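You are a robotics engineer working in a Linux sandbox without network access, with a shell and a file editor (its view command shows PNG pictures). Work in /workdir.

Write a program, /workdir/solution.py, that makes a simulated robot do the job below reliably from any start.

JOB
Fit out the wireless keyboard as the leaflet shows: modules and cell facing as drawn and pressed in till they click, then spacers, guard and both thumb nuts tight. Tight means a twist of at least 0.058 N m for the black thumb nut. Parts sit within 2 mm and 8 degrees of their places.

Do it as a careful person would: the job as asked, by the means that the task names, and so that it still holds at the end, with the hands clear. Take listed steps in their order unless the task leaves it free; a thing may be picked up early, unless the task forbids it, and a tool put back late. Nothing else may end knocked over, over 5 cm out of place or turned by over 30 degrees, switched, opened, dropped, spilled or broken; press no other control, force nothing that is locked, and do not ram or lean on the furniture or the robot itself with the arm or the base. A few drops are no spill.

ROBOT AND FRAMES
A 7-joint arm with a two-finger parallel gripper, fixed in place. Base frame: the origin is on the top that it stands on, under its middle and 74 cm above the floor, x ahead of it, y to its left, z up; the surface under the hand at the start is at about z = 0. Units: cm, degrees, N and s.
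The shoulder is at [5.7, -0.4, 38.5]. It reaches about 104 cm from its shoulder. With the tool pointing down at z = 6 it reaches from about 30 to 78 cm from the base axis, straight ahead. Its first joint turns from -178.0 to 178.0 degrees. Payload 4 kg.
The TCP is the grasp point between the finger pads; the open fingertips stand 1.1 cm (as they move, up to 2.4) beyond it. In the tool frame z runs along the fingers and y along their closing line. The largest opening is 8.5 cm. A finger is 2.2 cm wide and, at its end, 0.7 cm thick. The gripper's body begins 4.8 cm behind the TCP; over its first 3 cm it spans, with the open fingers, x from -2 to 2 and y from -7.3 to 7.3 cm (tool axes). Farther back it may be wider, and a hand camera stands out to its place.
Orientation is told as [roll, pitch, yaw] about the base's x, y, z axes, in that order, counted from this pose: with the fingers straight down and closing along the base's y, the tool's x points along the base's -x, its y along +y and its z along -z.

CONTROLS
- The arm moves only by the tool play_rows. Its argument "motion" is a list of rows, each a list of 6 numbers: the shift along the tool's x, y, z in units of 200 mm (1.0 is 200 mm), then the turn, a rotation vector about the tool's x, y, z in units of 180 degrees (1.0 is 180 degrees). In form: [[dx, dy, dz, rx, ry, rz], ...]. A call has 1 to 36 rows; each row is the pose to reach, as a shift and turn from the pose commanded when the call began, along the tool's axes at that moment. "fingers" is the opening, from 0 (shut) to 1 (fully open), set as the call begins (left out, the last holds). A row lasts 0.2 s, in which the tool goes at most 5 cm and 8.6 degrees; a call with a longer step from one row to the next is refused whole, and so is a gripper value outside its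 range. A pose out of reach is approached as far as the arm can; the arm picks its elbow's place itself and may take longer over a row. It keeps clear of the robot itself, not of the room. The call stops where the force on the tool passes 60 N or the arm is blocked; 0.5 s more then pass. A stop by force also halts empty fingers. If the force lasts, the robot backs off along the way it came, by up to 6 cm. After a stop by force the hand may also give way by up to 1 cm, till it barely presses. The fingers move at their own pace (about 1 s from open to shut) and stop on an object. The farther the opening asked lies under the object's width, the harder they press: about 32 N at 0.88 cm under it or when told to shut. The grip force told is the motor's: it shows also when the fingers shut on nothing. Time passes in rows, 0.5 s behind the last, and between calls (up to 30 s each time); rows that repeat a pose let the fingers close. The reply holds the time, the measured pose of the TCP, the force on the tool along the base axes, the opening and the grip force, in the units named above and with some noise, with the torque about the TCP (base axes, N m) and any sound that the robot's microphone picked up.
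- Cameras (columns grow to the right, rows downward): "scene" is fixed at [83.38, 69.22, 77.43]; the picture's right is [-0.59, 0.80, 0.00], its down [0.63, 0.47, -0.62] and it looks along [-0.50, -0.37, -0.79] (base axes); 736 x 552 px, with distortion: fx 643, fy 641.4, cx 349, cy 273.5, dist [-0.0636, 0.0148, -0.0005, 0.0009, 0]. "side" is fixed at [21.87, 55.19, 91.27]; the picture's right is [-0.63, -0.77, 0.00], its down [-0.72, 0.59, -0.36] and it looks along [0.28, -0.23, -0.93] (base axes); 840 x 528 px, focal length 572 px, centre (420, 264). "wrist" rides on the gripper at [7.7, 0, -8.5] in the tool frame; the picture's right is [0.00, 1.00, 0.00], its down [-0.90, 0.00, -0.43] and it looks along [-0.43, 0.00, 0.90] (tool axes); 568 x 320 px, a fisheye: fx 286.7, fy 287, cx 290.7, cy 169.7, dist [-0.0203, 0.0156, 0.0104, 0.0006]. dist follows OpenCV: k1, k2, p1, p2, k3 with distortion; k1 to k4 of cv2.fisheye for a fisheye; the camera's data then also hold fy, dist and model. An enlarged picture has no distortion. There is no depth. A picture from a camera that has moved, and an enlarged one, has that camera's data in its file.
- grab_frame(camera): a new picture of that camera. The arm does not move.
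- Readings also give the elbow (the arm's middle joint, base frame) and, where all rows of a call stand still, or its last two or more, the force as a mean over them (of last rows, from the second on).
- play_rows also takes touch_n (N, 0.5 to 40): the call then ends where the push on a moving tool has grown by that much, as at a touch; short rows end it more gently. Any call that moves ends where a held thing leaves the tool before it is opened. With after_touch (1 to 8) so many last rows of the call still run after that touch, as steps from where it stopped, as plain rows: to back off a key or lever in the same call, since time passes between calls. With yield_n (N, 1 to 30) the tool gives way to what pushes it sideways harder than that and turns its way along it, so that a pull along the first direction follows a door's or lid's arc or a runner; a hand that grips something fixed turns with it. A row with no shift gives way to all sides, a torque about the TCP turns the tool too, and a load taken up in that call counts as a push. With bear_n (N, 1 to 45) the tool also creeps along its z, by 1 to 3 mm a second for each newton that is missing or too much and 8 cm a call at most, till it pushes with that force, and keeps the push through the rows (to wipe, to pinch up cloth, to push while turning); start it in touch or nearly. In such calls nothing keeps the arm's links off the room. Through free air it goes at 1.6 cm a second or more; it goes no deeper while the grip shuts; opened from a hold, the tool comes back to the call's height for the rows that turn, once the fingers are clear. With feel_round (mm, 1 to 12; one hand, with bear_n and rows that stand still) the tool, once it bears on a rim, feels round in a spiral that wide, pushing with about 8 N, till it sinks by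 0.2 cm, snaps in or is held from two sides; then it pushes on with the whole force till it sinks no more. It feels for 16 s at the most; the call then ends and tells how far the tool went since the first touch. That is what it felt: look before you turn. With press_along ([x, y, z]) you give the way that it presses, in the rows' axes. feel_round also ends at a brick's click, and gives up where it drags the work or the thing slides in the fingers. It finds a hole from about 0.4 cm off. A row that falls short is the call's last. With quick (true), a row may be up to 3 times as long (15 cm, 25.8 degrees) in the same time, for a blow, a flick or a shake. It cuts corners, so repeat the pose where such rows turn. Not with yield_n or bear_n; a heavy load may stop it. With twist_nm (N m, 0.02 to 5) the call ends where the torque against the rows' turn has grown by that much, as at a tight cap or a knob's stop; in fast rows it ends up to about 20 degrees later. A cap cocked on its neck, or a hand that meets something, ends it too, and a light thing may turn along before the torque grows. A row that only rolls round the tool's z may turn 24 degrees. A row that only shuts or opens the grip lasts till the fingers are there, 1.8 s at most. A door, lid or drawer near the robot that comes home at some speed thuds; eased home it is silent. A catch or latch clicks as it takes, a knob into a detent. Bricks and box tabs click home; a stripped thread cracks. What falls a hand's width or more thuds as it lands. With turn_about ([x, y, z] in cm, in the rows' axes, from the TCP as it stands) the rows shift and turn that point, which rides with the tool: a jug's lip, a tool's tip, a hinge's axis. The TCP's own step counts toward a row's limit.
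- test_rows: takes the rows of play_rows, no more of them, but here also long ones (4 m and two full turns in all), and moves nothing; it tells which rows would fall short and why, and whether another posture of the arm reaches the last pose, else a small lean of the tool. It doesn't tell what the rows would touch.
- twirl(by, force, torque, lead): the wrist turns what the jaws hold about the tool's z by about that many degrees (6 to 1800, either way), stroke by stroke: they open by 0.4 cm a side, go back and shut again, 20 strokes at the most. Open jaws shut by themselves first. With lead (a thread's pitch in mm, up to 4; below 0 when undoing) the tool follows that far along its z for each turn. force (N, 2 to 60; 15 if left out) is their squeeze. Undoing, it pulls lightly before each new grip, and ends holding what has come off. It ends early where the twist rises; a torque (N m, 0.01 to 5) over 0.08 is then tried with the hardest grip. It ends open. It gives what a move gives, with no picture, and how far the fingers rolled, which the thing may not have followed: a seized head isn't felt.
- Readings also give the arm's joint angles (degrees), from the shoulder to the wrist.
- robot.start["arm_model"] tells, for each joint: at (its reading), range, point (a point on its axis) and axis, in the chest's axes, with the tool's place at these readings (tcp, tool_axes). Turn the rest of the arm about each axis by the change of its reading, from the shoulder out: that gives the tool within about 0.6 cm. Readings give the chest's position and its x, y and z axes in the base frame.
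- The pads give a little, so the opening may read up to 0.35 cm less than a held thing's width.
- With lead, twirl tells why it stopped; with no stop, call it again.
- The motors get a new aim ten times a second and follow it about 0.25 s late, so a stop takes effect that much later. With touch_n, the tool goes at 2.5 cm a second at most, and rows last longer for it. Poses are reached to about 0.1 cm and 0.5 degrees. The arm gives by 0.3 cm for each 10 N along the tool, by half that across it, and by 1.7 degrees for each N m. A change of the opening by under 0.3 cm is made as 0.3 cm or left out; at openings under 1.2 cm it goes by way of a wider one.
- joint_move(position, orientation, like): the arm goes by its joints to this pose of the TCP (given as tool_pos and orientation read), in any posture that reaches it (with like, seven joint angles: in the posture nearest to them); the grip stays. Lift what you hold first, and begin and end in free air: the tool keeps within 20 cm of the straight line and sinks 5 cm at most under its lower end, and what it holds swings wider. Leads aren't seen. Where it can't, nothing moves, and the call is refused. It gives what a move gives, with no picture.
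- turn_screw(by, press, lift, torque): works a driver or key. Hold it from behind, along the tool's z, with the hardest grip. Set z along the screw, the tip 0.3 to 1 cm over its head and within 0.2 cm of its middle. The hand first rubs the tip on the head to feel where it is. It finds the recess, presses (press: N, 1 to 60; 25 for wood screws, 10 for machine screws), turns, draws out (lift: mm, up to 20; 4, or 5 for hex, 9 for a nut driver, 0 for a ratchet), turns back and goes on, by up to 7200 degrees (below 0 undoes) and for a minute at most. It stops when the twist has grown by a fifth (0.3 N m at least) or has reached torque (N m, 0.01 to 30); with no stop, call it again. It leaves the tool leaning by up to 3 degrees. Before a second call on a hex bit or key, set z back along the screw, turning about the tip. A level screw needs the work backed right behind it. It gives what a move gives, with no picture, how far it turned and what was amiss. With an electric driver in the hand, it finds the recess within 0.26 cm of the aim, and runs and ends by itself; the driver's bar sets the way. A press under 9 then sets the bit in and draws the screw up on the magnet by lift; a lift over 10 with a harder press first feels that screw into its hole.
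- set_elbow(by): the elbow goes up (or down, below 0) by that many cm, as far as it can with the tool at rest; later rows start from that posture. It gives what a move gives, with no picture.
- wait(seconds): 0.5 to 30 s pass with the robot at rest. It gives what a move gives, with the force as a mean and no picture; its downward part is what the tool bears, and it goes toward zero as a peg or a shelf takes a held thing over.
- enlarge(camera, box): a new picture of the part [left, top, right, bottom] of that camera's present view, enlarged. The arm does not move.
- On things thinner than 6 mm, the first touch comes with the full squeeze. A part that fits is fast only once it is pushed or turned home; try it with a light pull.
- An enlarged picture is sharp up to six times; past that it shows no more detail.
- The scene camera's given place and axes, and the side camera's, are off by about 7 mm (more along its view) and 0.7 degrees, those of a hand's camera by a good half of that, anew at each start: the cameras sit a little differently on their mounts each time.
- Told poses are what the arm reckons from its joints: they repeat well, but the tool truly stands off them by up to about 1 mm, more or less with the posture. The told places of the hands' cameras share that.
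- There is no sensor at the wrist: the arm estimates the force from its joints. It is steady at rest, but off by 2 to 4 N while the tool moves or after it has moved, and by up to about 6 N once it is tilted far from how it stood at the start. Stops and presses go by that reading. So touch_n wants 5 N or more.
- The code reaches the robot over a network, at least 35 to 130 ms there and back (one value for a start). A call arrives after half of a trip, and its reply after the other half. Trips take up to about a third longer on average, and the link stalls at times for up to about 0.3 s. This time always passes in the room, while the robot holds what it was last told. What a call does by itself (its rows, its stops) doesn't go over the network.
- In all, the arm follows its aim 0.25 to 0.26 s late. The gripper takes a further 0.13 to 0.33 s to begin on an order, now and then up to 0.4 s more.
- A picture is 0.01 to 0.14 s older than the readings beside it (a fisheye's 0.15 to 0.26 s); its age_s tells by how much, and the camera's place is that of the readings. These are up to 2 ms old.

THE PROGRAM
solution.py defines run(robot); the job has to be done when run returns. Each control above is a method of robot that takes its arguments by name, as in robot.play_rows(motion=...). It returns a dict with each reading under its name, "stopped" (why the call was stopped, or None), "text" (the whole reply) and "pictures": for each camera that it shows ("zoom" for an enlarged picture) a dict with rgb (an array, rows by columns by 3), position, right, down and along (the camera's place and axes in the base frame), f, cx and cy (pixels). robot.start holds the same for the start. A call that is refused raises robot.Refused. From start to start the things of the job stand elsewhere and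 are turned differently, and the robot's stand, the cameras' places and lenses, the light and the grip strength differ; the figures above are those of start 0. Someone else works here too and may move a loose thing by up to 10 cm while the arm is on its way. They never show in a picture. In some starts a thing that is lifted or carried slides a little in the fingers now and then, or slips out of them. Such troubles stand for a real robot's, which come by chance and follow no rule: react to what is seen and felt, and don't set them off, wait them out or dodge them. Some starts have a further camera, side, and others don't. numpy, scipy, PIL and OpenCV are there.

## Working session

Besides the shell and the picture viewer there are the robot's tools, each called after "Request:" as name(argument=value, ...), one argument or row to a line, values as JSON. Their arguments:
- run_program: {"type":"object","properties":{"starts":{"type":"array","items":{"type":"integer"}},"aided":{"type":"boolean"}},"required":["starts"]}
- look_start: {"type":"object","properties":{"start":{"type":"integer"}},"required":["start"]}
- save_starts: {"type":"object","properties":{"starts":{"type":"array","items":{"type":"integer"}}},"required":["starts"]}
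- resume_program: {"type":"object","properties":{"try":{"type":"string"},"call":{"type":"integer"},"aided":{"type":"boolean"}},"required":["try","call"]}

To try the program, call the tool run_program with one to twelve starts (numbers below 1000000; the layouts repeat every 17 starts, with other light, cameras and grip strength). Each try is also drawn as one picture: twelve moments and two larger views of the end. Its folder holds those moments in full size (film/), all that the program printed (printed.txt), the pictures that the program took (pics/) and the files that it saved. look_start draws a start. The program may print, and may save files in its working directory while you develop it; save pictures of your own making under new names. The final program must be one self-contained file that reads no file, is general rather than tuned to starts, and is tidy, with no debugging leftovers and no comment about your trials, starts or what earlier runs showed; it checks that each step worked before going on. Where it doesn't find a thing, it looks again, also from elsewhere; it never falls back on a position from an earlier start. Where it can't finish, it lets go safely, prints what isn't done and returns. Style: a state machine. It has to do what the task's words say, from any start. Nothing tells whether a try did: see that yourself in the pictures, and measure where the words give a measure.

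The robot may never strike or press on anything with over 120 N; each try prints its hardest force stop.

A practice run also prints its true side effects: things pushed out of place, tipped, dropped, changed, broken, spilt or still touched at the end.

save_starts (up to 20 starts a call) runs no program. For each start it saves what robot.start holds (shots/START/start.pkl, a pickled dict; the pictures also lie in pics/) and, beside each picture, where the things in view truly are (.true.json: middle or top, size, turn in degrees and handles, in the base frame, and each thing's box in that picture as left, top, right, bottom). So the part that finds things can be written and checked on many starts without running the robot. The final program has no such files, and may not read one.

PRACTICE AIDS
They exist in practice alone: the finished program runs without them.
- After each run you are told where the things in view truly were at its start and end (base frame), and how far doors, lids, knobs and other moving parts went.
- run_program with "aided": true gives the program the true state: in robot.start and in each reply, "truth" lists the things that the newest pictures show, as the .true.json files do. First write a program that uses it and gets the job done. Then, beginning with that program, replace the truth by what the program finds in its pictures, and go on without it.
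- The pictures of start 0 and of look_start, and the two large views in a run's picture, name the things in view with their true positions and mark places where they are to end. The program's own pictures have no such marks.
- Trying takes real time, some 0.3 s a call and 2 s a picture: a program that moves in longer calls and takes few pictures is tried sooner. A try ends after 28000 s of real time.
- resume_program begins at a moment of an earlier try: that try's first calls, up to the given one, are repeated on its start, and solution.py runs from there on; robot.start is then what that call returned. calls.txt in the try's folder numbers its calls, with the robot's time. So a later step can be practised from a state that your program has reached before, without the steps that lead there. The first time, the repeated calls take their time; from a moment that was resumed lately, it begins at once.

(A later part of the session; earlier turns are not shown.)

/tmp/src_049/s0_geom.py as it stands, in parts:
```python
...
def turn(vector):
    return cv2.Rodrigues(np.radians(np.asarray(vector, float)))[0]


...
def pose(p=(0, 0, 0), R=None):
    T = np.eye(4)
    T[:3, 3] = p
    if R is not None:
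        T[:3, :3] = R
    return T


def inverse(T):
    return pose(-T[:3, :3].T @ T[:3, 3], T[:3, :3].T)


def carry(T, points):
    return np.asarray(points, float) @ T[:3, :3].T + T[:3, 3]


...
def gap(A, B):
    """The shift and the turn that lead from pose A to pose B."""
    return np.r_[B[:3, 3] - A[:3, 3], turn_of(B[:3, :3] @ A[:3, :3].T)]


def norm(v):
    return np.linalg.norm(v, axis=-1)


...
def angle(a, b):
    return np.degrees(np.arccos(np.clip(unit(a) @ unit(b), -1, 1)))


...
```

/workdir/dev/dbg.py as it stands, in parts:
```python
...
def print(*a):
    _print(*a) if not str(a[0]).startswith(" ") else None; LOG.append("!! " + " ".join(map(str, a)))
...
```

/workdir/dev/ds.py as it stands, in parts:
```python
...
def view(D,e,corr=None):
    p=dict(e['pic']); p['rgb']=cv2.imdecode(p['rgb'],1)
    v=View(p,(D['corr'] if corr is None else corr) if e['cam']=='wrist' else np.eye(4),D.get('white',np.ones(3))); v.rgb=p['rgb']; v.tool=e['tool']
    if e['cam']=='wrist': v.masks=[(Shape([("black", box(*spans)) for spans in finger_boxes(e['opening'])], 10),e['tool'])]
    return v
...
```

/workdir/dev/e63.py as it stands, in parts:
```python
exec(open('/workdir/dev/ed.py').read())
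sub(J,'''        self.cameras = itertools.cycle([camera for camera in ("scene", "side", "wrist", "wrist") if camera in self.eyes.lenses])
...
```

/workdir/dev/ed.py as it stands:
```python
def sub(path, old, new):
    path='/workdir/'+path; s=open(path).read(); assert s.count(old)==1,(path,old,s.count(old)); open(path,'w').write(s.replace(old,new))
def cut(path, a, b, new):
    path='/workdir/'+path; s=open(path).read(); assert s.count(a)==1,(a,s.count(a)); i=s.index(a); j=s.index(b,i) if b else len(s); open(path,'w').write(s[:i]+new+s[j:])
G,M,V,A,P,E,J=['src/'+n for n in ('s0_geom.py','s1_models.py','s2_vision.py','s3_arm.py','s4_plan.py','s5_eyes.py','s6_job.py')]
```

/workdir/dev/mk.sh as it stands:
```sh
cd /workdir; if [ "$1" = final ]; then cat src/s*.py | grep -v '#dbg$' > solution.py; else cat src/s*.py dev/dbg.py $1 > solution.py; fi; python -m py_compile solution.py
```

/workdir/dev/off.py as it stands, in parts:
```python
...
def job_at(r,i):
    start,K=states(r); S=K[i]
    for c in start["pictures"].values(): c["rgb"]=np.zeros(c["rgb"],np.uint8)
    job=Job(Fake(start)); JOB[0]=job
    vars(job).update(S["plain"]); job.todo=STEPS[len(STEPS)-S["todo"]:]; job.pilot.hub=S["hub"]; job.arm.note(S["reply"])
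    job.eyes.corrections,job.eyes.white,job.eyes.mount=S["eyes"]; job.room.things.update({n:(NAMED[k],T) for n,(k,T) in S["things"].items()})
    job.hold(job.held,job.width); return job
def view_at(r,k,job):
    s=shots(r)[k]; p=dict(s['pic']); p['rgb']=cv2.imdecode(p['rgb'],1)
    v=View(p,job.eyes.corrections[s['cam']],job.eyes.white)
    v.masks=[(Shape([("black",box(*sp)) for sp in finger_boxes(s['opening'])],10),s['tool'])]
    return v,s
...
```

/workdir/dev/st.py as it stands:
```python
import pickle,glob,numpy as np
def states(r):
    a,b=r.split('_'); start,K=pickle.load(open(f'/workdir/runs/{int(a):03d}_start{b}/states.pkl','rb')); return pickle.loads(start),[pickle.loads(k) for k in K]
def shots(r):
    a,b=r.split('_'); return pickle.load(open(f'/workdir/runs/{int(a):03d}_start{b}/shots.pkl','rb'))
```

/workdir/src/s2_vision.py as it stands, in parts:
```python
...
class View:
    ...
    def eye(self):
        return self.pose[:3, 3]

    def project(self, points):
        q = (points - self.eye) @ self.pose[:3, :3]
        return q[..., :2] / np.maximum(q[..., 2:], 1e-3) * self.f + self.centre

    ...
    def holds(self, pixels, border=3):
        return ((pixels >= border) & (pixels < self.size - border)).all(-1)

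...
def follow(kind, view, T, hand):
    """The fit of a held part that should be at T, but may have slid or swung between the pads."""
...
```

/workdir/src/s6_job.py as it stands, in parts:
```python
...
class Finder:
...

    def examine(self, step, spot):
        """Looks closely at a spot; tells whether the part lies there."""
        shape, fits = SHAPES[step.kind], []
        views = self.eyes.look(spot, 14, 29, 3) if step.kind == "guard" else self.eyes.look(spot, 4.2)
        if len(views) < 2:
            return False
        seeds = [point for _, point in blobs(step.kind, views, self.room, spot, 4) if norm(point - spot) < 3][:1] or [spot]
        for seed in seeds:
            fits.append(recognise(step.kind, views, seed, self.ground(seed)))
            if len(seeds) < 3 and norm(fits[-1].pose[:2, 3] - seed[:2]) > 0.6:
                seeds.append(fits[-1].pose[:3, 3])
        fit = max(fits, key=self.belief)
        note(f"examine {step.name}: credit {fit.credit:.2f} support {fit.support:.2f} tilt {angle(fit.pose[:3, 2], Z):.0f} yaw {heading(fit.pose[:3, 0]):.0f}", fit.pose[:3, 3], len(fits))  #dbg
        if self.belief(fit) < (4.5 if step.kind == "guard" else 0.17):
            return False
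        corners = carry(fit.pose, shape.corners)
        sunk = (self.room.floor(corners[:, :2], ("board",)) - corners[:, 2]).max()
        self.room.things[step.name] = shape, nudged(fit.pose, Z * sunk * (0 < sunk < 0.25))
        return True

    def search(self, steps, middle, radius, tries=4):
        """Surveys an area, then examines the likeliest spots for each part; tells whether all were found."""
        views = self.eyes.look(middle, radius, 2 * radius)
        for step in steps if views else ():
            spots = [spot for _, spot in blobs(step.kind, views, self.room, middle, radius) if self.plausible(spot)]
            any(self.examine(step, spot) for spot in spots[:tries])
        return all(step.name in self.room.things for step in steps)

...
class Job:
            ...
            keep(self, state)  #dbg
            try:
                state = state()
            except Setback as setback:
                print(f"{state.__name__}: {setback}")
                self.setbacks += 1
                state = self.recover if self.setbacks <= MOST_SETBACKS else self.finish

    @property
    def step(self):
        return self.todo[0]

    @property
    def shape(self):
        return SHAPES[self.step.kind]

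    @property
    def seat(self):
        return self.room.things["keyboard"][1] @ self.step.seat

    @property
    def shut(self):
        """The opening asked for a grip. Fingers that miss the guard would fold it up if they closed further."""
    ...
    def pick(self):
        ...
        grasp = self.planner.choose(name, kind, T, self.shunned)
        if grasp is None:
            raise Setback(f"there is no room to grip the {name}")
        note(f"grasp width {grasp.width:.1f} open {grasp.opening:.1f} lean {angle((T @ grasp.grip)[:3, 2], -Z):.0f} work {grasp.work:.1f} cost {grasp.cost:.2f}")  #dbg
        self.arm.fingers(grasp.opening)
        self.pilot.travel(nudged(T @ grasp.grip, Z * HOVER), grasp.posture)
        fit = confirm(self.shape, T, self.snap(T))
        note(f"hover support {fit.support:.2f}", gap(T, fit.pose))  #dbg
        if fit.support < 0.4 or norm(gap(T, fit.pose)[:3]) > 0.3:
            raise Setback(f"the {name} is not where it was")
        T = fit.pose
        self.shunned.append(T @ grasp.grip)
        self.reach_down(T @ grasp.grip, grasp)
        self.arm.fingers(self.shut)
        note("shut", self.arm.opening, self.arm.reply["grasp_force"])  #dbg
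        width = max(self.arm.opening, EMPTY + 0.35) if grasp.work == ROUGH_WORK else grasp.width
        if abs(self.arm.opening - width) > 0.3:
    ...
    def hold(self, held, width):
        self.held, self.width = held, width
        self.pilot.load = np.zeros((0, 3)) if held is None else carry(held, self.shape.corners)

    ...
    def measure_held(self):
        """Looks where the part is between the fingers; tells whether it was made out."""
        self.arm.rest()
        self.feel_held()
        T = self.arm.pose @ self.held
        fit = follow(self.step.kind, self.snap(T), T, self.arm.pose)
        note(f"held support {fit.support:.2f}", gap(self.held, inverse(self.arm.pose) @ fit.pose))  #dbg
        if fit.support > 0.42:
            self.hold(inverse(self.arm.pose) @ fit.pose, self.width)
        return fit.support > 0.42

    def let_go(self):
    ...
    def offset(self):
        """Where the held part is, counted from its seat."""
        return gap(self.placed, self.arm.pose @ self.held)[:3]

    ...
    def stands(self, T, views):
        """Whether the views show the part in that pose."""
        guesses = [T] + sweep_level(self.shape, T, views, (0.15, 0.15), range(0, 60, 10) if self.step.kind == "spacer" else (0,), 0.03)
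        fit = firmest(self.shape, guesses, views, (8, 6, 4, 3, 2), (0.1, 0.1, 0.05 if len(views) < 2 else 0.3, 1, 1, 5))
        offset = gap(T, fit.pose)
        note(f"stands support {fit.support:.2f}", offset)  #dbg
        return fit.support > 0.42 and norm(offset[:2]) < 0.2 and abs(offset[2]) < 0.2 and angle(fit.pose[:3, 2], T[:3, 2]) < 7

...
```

View /workdir/v/a.png

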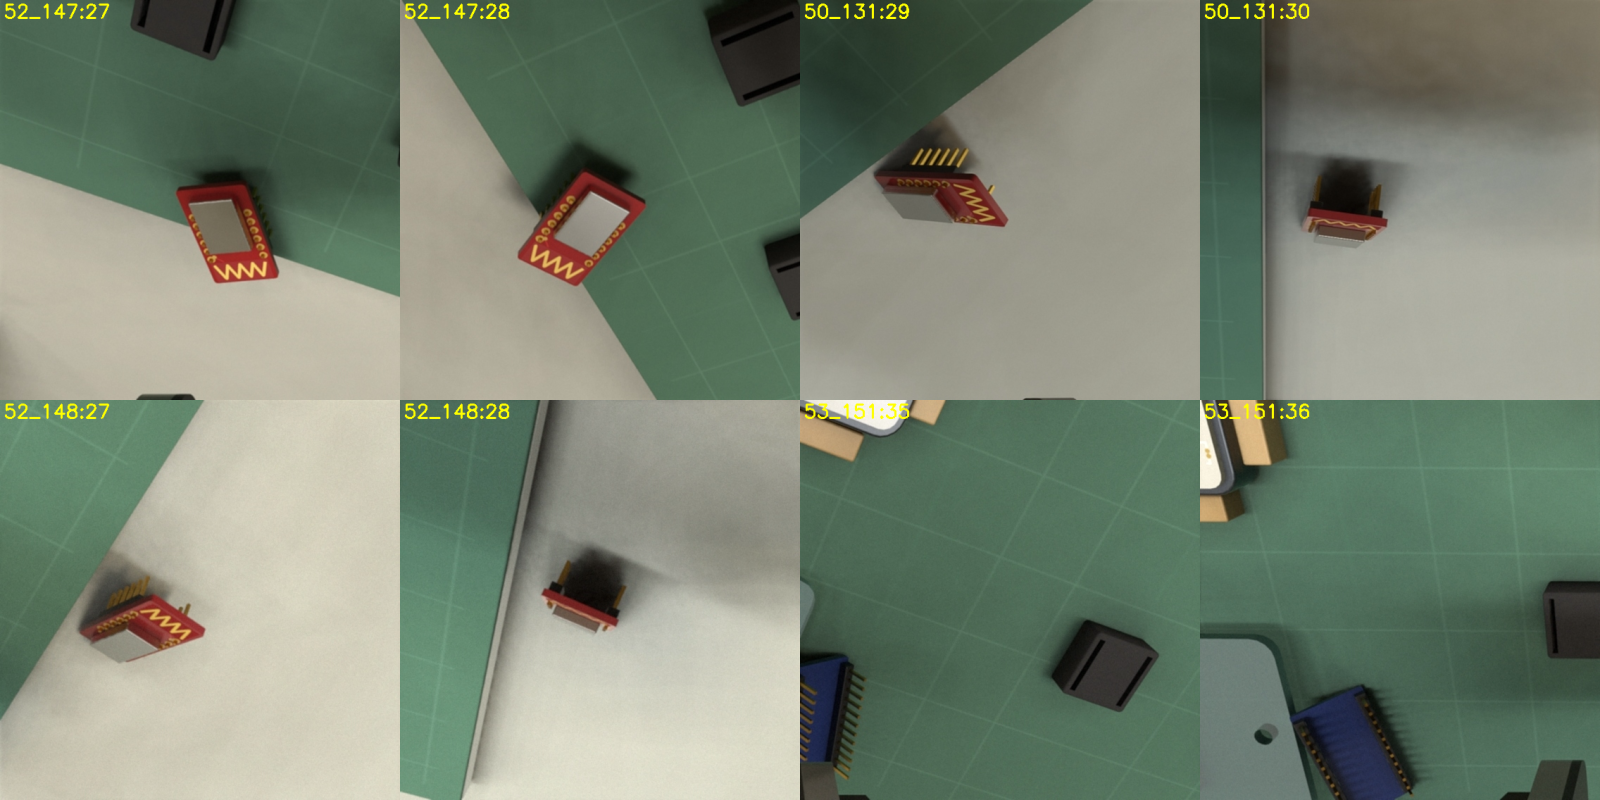

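```bash
cd /workdir && python - <<'EOF'
import glob,re
out=[]
for d in sorted(glob.glob('/workdir/runs/0*_start*/log.txt')):
    n=int(d.split('/')[-2][:3])
    if n<41: continue
    for l in open(d):
        m=re.search(r'== \[(\d+)\]',l)
        if m: st=m[1]
        m=re.search(r'examine (.*?): credit ([-\d.]+) support ([\d.]+)(.*)',l)
        if m:
            b=float(m[2])*float(m[3])
            if 0.02<b<0.55: out.append((round(b,2),d.split('/')[-2],st,m[1],m[2],m[3],m[4][:50]))
for o in sorted(out): print(*o)
EOF
```

```text
0.03 043_start104 10 guard 0.59 0.05  tilt 158 yaw 68 [ 81.69 -28.77 -10.39] 3 (pic 458
0.03 043_start104 12 guard 0.67 0.05  tilt 154 yaw 38 [ 72.51 -37.22 -10.68] 3 (pic 549
0.03 043_start104 16 guard 0.61 0.05  tilt 146 yaw -121 [ 83.07 -29.27 -12.87] 3 (pic 7
0.04 042_start102 19 guard 0.27 0.14  tilt 90 yaw 176 [66.56 57.05  9.71] 3 (pic 55) (p
0.04 043_start104 18 guard 0.62 0.07  tilt 180 yaw 48 [ 61.23 -42.23  -8.61] 3 (pic 874
0.04 043_start104 2 guard 0.58 0.07  tilt 147 yaw -138 [ 70.12 -37.57 -10.78] 3 (pic 7
0.04 043_start104 2 guard 0.75 0.05  tilt 156 yaw 49 [ 80.6  -37.56 -15.56] 3 (pic 74)
0.04 043_start104 6 guard 0.10 0.41  tilt 66 yaw 43 [50.23 27.81 -1.96] 2 (pic 254) (p
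0.04 043_start104 6 guard 0.75 0.06  tilt 152 yaw 45 [ 74.06 -30.36  -8.04] 3 (pic 273
0.04 043_start104 8 guard 0.59 0.07  tilt 154 yaw -138 [ 69.47 -38.47 -10.48] 3 (pic 3
0.05 043_start104 10 guard 0.76 0.06  tilt 180 yaw -126 [ 85.02 -12.98  -4.51] 3 (pic 4
0.05 043_start104 12 guard 0.79 0.06  tilt 26 yaw -126 [ 79.25 -39.1  -15.28] 3 (pic 56
0.05 043_start104 14 guard 0.80 0.06  tilt 180 yaw -137 [ 72.6  -29.23  -3.95] 3 (pic 6
0.05 043_start104 2 guard 0.76 0.06  tilt 180 yaw 43 [ 69.9  -31.28  -1.68] 3 (pic 57)
0.05 043_start104 4 guard 0.77 0.06  tilt 166 yaw 62 [ 81.41 -26.9   -7.59] 3 (pic 163
0.05 043_start104 8 guard 0.78 0.06  tilt 180 yaw 45 [ 70.38 -31.42  -1.98] 3 (pic 352
0.05 043_start104 8 guard 0.80 0.06  tilt 173 yaw -124 [ 83.47 -36.41 -15.22] 3 (pic 3
0.06 042_start102 19 guard 0.95 0.06  tilt 149 yaw -8 [ 65.38  80.55 -15.36] 3 (pic 103
0.06 043_start104 10 guard 0.90 0.07  tilt 0 yaw -135 [ 68.9  -30.17  -7.74] 3 (pic 449
0.06 043_start104 14 guard 0.83 0.07  tilt 14 yaw -136 [ 79.94 -18.47 -13.72] 3 (pic 66
0.06 043_start104 14 guard 0.85 0.07  tilt 0 yaw -135 [ 68.42 -30.37  -6.19] 3 (pic 649
0.06 043_start104 2 guard 0.81 0.07  tilt 180 yaw 45 [87.3  -9.22 -4.15] 3 (pic 91) (p
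0.06 043_start104 6 guard 0.85 0.07  tilt 180 yaw -126 [ 93.02 -14.03  -3.91] 3 (pic 2
0.06 043_start104 6 guard 0.90 0.07  tilt 180 yaw -135 [ 79.78 -23.59  -5.  ] 3 (pic 2
0.06 043_start104 6 guard 0.91 0.07  tilt 180 yaw -136 [ 72.   -33.59  -2.47] 3 (pic 2
0.07 042_start102 19 guard 0.97 0.07  tilt 144 yaw 177 [ 62.99  76.22 -12.78] 3 (pic 10
0.07 043_start104 14 guard 0.88 0.08  tilt 0 yaw -135 [ 62.31 -38.09  -7.25] 2 (pic 672
0.07 043_start104 16 guard 0.88 0.08  tilt 180 yaw -135 [ 70.08 -28.58  -5.45] 2 (pic 7
0.07 043_start104 16 guard 0.93 0.08  tilt 180 yaw -131 [93.41 -8.62 -4.04] 2 (pic 786)
0.07 043_start104 18 guard 0.88 0.08  tilt 37 yaw -128 [93.46 -6.14 -7.07] 3 (pic 891) 
0.07 043_start104 2 guard 0.20 0.37  tilt 57 yaw 35 [ 49.85 -12.07   0.07] 3 (pic 32) 
0.07 043_start104 2 guard 0.94 0.07  tilt 0 yaw 44 [ 67.41 -39.16  -5.77] 2 (pic 68) (
0.07 043_start104 2 guard 0.99 0.07  tilt 180 yaw -136 [ 79.59 -23.24  -4.87] 2 (pic 5
0.07 043_start104 4 guard 0.18 0.40  tilt 55 yaw 34 [ 49.   -13.02   0.25] 3 (pic 132)
0.07 043_start104 8 guard 0.88 0.08  tilt 21 yaw -134 [ 58.05 -46.33  -5.41] 2 (pic 36
0.08 043_start104 10 guard 0.20 0.40  tilt 59 yaw 41 [ 49.79 -11.92  -0.2 ] 3 (pic 424)
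0.08 043_start104 10 guard 0.92 0.09  tilt 21 yaw -134 [ 56.11 -40.91  -5.05] 3 (pic 46
0.08 043_start104 12 guard 1.05 0.08  tilt 180 yaw -137 [ 79.79 -23.23  -5.44] 2 (pic 5
0.08 043_start104 14 guard 0.96 0.08  tilt 180 yaw -135 [ 56.7  -39.63  -5.43] 2 (pic 6
0.08 043_start104 14 guard 1.00 0.08  tilt 0 yaw -135 [ 73.89 -25.25  -6.  ] 3 (pic 663
0.08 043_start104 14 guard 1.06 0.08  tilt 180 yaw -136 [ 78.04 -26.12  -8.9 ] 3 (pic 6
0.08 043_start104 16 guard 0.87 0.09  tilt 32 yaw -143 [ 78.13 -17.13  -2.74] 3 (pic 76
0.08 043_start104 16 guard 0.93 0.09  tilt 180 yaw -135 [ 55.01 -41.32  -5.18] 2 (pic 7
0.08 043_start104 16 guard 0.94 0.08  tilt 180 yaw -134 [ 59.46 -40.03  -5.42] 3 (pic 7
0.08 043_start104 18 guard 0.98 0.08  tilt 180 yaw -136 [ 76.12 -23.12  -5.4 ] 2 (pic 8
0.08 043_start104 2 guard 0.97 0.08  tilt 0 yaw -135 [ 58.09 -46.69  -8.51] 3 (pic 71)
0.08 043_start104 4 guard 0.90 0.09  tilt 159 yaw -139 [ 72.47 -26.87  -4.49] 3 (pic 1
0.08 043_start104 4 guard 0.90 0.09  tilt 180 yaw 45 [ 62.04 -38.35  -7.14] 2 (pic 177
0.08 043_start104 4 guard 0.96 0.08  tilt 180 yaw -134 [ 57.03 -40.19  -5.57] 3 (pic 1
0.08 043_start104 6 guard 0.98 0.08  tilt 180 yaw 46 [ 67.8  -32.7   -2.84] 2 (pic 265
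0.08 043_start104 8 guard 1.02 0.08  tilt 180 yaw 47 [ 80.22 -22.75  -2.65] 3 (pic 349
0.09 043_start104 10 guard 1.03 0.09  tilt 148 yaw 39 [ 74.9  -25.11  -4.35] 3 (pic 463
0.09 043_start104 12 guard 1.00 0.09  tilt 0 yaw 45 [ 57.6  -47.01  -8.65] 2 (pic 560) 
0.09 043_start104 14 guard 0.95 0.09  tilt 162 yaw -134 [93.55 -7.75 -2.61] 2 (pic 686)
0.09 043_start104 16 guard 0.96 0.09  tilt 139 yaw -135 [ 77.82 -25.6   -4.56] 3 (pic 7
0.09 043_start104 18 guard 0.73 0.12  tilt 156 yaw -136 [102.28   7.38 -10.4 ] 3
0.09 043_start104 18 guard 0.96 0.09  tilt 156 yaw -141 [ 75.38 -27.24  -4.55] 3 (pic 8
0.09 043_start104 18 guard 1.02 0.09  tilt 153 yaw -140 [ 75.06 -24.98  -4.15] 3 (pic 8
0.09 043_start104 4 guard 0.96 0.09  tilt 166 yaw -135 [93.59 -7.94 -2.59] 3 (pic 191)
0.09 043_start104 4 guard 1.01 0.09  tilt 151 yaw -140 [ 75.21 -25.04  -4.34] 3 (pic 1
0.09 043_start104 8 guard 1.00 0.09  tilt 180 yaw 46 [ 79.82 -21.82  -5.73] 3 (pic 355
0.1 042_start102 19 guard 1.19 0.08  tilt 160 yaw -3 [ 69.73  78.84 -17.27] 3
0.1 043_start104 10 guard 0.99 0.10  tilt 180 yaw -135 [ 57.29 -40.41  -7.12] 2 (pic 4
0.1 043_start104 10 guard 1.02 0.10  tilt 145 yaw -136 [ 78.38 -25.23  -4.3 ] 3 (pic 4
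0.1 043_start104 10 guard 1.10 0.09  tilt 0 yaw -135 [ 80.01 -23.96  -6.65] 3 (pic 452
0.1 043_start104 12 guard 1.06 0.09  tilt 180 yaw -136 [ 92.8  -12.84  -4.99] 3 (pic 5
0.1 043_start104 14 guard 1.10 0.09  tilt 0 yaw -135 [ 79.87 -24.    -6.67] 2 (pic 652
0.1 043_start104 14 guard 1.11 0.09  tilt 26 yaw -135 [ 83.34 -16.53  -9.98] 3 (pic 68
0.1 043_start104 16 guard 1.11 0.09  tilt 180 yaw 45 [ 79.85 -23.91  -6.83] 2 (pic 752
0.1 043_start104 18 guard 0.81 0.12  tilt 132 yaw -103 [104.63   5.63 -11.43] 3 (pic 9
0.1 043_start104 18 guard 1.00 0.10  tilt 13 yaw -136 [ 83.15 -14.88  -9.55] 3 (pic 87
0.1 043_start104 18 guard 1.04 0.10  tilt 0 yaw -135 [ 88.97 -12.75  -6.43] 2 (pic 885
0.1 043_start104 18 guard 1.07 0.09  tilt 36 yaw -135 [ 71.46 -31.55  -4.62] 3 (pic 85
0.1 043_start104 18 guard 1.15 0.09  tilt 164 yaw 44 [ 83.71 -19.04  -5.16] 2 (pic 863
0.1 043_start104 2 guard 1.04 0.10  tilt 180 yaw 45 [ 79.19 -22.47  -5.8 ] 3 (pic 60)
0.1 043_start104 2 guard 1.16 0.09  tilt 180 yaw -134 [ 84.96 -14.4   -5.12] 3 (pic 8
0.1 043_start104 4 guard 1.08 0.09  tilt 0 yaw 45 [ 80.01 -24.01  -6.77] 3 (pic 157) 
0.1 043_start104 6 guard 1.13 0.09  tilt 180 yaw -136 [ 78.72 -21.35  -3.78] 3 (pic 2
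0.1 043_start104 8 guard 1.08 0.09  tilt 151 yaw -137 [ 69.07 -37.25  -4.76] 3 (pic 3
0.11 043_start104 10 guard 1.08 0.10  tilt 180 yaw -137 [89.15 -7.88 -2.98] 2 (pic 477)
0.11 043_start104 12 guard 0.82 0.13  tilt 180 yaw -136 [ 61.32 -33.13  -0.34] 2 (pic 5
0.11 043_start104 12 guard 1.11 0.10  tilt 180 yaw 45 [ 80.47 -21.26  -5.77] 3 (pic 552
0.11 043_start104 18 guard 1.14 0.10  tilt 0 yaw -135 [ 85.23 -16.23  -6.2 ] 3 (pic 888
0.11 043_start104 4 guard 1.12 0.10  tilt 144 yaw 44 [ 78.   -25.72  -4.26] 3 (pic 160
0.11 043_start104 6 guard 1.19 0.09  tilt 0 yaw -134 [ 74.26 -31.31  -6.58] 2 (pic 276
0.11 043_start104 6 guard 1.20 0.09  tilt 180 yaw -135 [ 64.03 -45.1   -8.68] 3 (pic 2
0.11 043_start104 8 guard 1.11 0.10  tilt 180 yaw -44 [90.08 -6.17 -3.96] 2 (pic 377) 
0.11 043_start104 8 guard 1.12 0.10  tilt 180 yaw -135 [86.38 -9.14 -4.99] 2 (pic 383)
0.12 042_start102 19 guard 1.30 0.09  tilt 141 yaw 166 [49.06 77.02 -8.91] 3 (pic 89) (
0.12 043_start104 10 guard 1.16 0.10  tilt 160 yaw 53 [ 95.99  -8.09 -11.36] 3 (pic 486
0.12 043_start104 10 guard 1.19 0.10  tilt 180 yaw -135 [ 80.74 -15.21  -3.06] 2 (pic 4
0.12 043_start104 12 guard 1.30 0.09  tilt 0 yaw -134 [ 66.78 -38.21  -6.71] 3 (pic 563
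0.12 043_start104 16 guard 1.21 0.10  tilt 154 yaw -136 [ 82.88 -17.12 -10.14] 3 (pic 7
0.12 043_start104 18 guard 1.08 0.11  tilt 155 yaw 46 [ 65.51 -31.74  -4.24] 3 (pic 877
0.12 043_start104 4 guard 1.17 0.10  tilt 152 yaw -135 [ 82.74 -16.97 -10.86] 3 (pic 1
0.13 043_start104 12 guard 1.19 0.11  tilt 180 yaw 138 [90.4  -5.78 -3.84] 3 (pic 579) 
0.13 043_start104 16 guard 1.18 0.11  tilt 142 yaw 45 [ 76.6  -26.39  -3.73] 3 (pic 766
0.13 043_start104 18 guard 1.14 0.11  tilt 180 yaw -44 [88.18 -6.77 -1.37] 2 (pic 882) 
0.13 043_start104 2 guard 1.18 0.11  tilt 180 yaw 136 [90.16 -6.16 -4.11] 2 (pic 82) (
0.13 043_start104 2 guard 1.21 0.11  tilt 180 yaw 45 [ 85.71 -16.41  -5.96] 3 (pic 85)
0.13 043_start104 8 guard 1.16 0.11  tilt 180 yaw 45 [ 85.6  -16.52  -5.84] 3 (pic 380
0.14 042_start102 19 guard 1.70 0.08  tilt 140 yaw 170 [ 42.36  74.9  -12.46] 3 (pic 92
0.14 043_start104 18 guard 0.27 0.53  tilt 110 yaw -45 [76.01 30.45 -2.03] 3 (pic 918) 
0.14 043_start104 6 guard 1.28 0.11  tilt 180 yaw 46 [90.24 -7.19 -6.61] 3 (pic 292) (
0.16 042_start102 19 guard 1.44 0.11  tilt 135 yaw -12 [58.58 74.2  -8.74] 3 (pic 97) (
0.17 042_start102 19 guard 1.66 0.10  tilt 180 yaw -2 [48.39 70.7  -7.01] 3 (pic 86) (p
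0.18 052_start143 2 right thumb nut 0.27 0.66  tilt 90 yaw 90 [19.98 67.87  0.77] 2 (pic 29) (pi
0.19 042_start102 19 guard 1.69 0.11  tilt 180 yaw -1 [47.71 70.49 -6.51] 3 (pic 83) (p
0.19 043_start104 2 guard 0.62 0.30  tilt 11 yaw 46 [74.38 -9.59 -0.77] 3 (pic 12) (pi
0.2 043_start104 12 guard 0.47 0.42  tilt 98 yaw 49 [ 61.32 -19.86   3.72] 3 (pic 507)
0.21 050_start131 65 left thumb nut 0.53 0.39  tilt 90 yaw -66 [67.05 20.39  1.8 ] 1
0.22 043_start104 2 guard 0.56 0.39  tilt 107 yaw 45 [ 60.62 -20.83   2.47] 3 (pic 21)
0.26 043_start104 8 guard 0.76 0.34  tilt 127 yaw 20 [80.93 -6.03 -1.61] 3 (pic 386) (
0.27 042_start102 19 guard 0.68 0.39  tilt 91 yaw 0 [52.   56.87  2.39] 3 (pic 69) (pic
0.28 049_start114 62 left thumb nut 0.60 0.47  tilt 90 yaw 30 [67.24 18.94  1.79] 1
0.29 052_start143 71 left thumb nut 0.68 0.43  tilt 123 yaw 112 [25.17 62.38  1.14] 1
0.3 052_start143 68 left thumb nut 0.70 0.43  tilt 60 yaw -58 [25.05 62.14  1.82] 1
0.32 043_start104 12 guard 0.99 0.32  tilt 180 yaw 45 [74.74 -9.29 -0.25] 3 (pic 535) (
0.32 052_start148 15 red module 0.48 0.66  tilt 90 yaw 92 [37.76 -5.52  1.81] 1
0.34 053_start154 6 blue module 0.42 0.82  tilt 0 yaw -4 [66.68 37.62  1.88] 3
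0.35 043_start104 8 guard 0.63 0.55  tilt 5 yaw 45 [77.22 -6.81 -0.07] 3 (pic 335) (pi
0.35 049_start116 2 left thumb nut 0.61 0.58  tilt 90 yaw 103 [22.58 19.12  0.77] 1 (pic 21) (p
0.35 052_start143 74 left thumb nut 0.75 0.47  tilt 90 yaw 91 [25.24 62.1   1.77] 1
0.36 043_start104 6 guard 1.08 0.33  tilt 41 yaw -135 [ 71.19 -17.9   -3.12] 3 (pic 23
0.37 053_start158 2 left thumb nut 0.52 0.71  tilt 0 yaw -54 [68.9  12.76  1.91] 1 (pic 23) (pi
0.38 043_start104 18 guard 1.28 0.30  tilt 51 yaw 45 [ 44.09 -38.35   1.79] 3 (pic 932)
0.41 043_start104 4 guard 2.05 0.20  tilt 0 yaw 45 [77.75 -7.29 -2.31] 2 (pic 182) (pi
0.42 050_start131 2 red module 0.63 0.66  tilt 45 yaw -141 [ 31.52 -11.33   1.06] 2 (pic 31
0.42 052_start148 2 red module 0.57 0.74  tilt 45 yaw -141 [ 31.52 -11.35   1.03] 1 (pic 29
0.43 043_start104 14 guard 2.07 0.21  tilt 0 yaw 45 [77.7  -7.27 -2.12] 2 (pic 677) (pi
0.43 052_start148 73 left thumb nut 0.70 0.62  tilt 90 yaw -28 [ 43.06 -14.94   1.81] 1
0.44 042_start102 33 left thumb nut 0.65 0.68  tilt 90 yaw -171 [31.58 36.51  1.82] 1
0.45 041_start109 71 left thumb nut 0.73 0.61  tilt 90 yaw -30 [25.94 59.46  1.76] 1
0.45 043_start104 10 guard 2.39 0.19  tilt 151 yaw -132 [ 81.76 -11.88 -11.05] 3 (pic 4
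0.45 043_start104 16 guard 2.12 0.21  tilt 0 yaw 45 [77.88 -7.06 -2.09] 2 (pic 777) (pi
0.47 052_start148 18 red module 0.61 0.77  tilt 90 yaw 142 [40.71 -3.89  1.81] 1
0.48 043_start104 14 guard 1.27 0.38  tilt 0 yaw -135 [78.58 -5.33  0.09] 3 (pic 613) (
0.48 043_start104 18 guard 1.20 0.40  tilt 0 yaw -135 [78.26 -5.7   0.05] 3 (pic 818) (
0.49 054_start165 2 red module 0.66 0.75  tilt 45 yaw -141 [ 31.52 -11.39   1.08] 1 (pic 29
0.5 049_start123 62 right spacer 0.56 0.89  tilt 180 yaw 165 [62.38 14.53  3.22] 1
0.5 050_start131 62 left thumb nut 0.79 0.63  tilt 90 yaw -2 [67.52 20.29  1.8 ] 1
0.5 054_start173 2 left thumb nut 0.68 0.74  tilt 0 yaw -138 [20.89 33.64  1.89] 1 (pic 21) (p
0.52 042_start102 21 guard 0.95 0.55  tilt 99 yaw -30 [24.11 33.24  3.71] 2
0.52 049_start114 2 red module 0.66 0.79  tilt 45 yaw -140 [ 31.48 -11.38   1.12] 1 (pic 37
0.52 050_start129 6 blue module 0.70 0.74  tilt 74 yaw -88 [35.82 -8.59  2.63] 2
0.54 043_start104 18 guard 1.20 0.45  tilt 15 yaw 45 [ 59.16 -25.14  -1.4 ] 3 (pic 929)
0.55 041_start105 2 left thumb nut 0.73 0.75  tilt 0 yaw -129 [20.9  33.6   1.89] 1 (pic 20) (p
```

```bash
cd /workdir && cat > dev/e64.py <<'EOF'
exec(open('/workdir/dev/ed.py').read())
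sub(J,'''    def examine(self, step, spot):
        """Looks closely at a spot; tells whether the part lies there."""''','''    def examine(self, step, spot, centred=False):
        """Looks closely at a spot, and again where the pictures cut the part off; tells whether it lies there."""''')
sub(J,'''(4.5 if step.kind == "guard" else 0.17):
            return False
        corners = carry(fit.pose, shape.corners)
''','''(4.5 if step.kind == "guard" else 0.12):
            return False
        corners = carry(fit.pose, shape.corners)
        if not centred and any(view.holds(view.project(corners)).mean() < 0.9 for view in views):
            return self.examine(step, fit.pose[:3, 3], True)
''')
sub(J,'''    @property
    def clicked(self):''','''    @property
    def enough(self):
        """The support from which on a fit of the part counts. Of a nut often no more than the rim shows."""
        return 0.34 if self.step.kind == "nut" else 0.42

    @property
    def clicked(self):''')
sub(J,"if fit.support < 0.4 or norm(gap(T, fit.pose)[:3]) > 0.3:","if fit.support < self.enough or norm(gap(T, fit.pose)[:3]) > 0.3:")
sub(J,'''        if fit.support > 0.42:
            self.hold(inverse(self.arm.pose) @ fit.pose, self.width)
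        return fit.support > 0.42
''','''        if fit.support > self.enough:
            self.hold(inverse(self.arm.pose) @ fit.pose, self.width)
        return fit.support > self.enough
''')
sub(J,"return fit.support > 0.42 and norm(offset[:2])","return fit.support > self.enough and norm(offset[:2])")
EOF
python dev/e64.py && sh dev/mk.sh && cat > dev/t64.py <<'EOF'
exec(open('/workdir/dev/off.py').read())
# how much support does a nut fit get where the nut is wrongly supposed (tilted, shifted, absent)?
import re
for r,state,pic in (('53_151',78,108),('53_158',76,110),('54_167',71,None),('53_157',79,None)):
    job=job_at(r,state)
    if pic is None:
        pic=int(re.search(r'\[%d\].*?\(pic (\d+)\)'%state,open(glob.glob('/workdir/runs/0%s_start%s/log.txt'%tuple(r.split('_')))[0]).read())[1])
    v,s=view_at(r,pic,job); T=s['tool']@job.held
    out=[]
    for wrong in (np.eye(4),pose(R=turn(X*180)),pose(R=turn(inverse(job.held)[:3,1]*90)),pose(R=turn(inverse(job.held)[:3,1]*45))):
        f=follow('nut',v,T@wrong,s['tool']); out.append(f'{f.support:.2f}/{angle(f.pose[:3,2],T[:3,2]):.0f}/{norm(gap(T,f.pose)[:3]):.2f}')
    print(r,out)
EOF
python dev/t64.py
```

```text
53_151 ['0.46/1/0.03', '0.39/157/0.29', '0.32/90/0.04', '0.30/43/0.14']
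53_158 ['0.50/1/0.02', '0.25/180/0.06', '0.35/102/0.30', '0.22/44/0.10']
54_167 ['0.43/0/0.11', '0.31/177/0.10', '0.42/99/0.32', '0.24/47/0.11']
53_157 ['0.47/0/0.04', '0.24/180/0.04', '0.33/111/0.03', '0.21/43/0.14']
```

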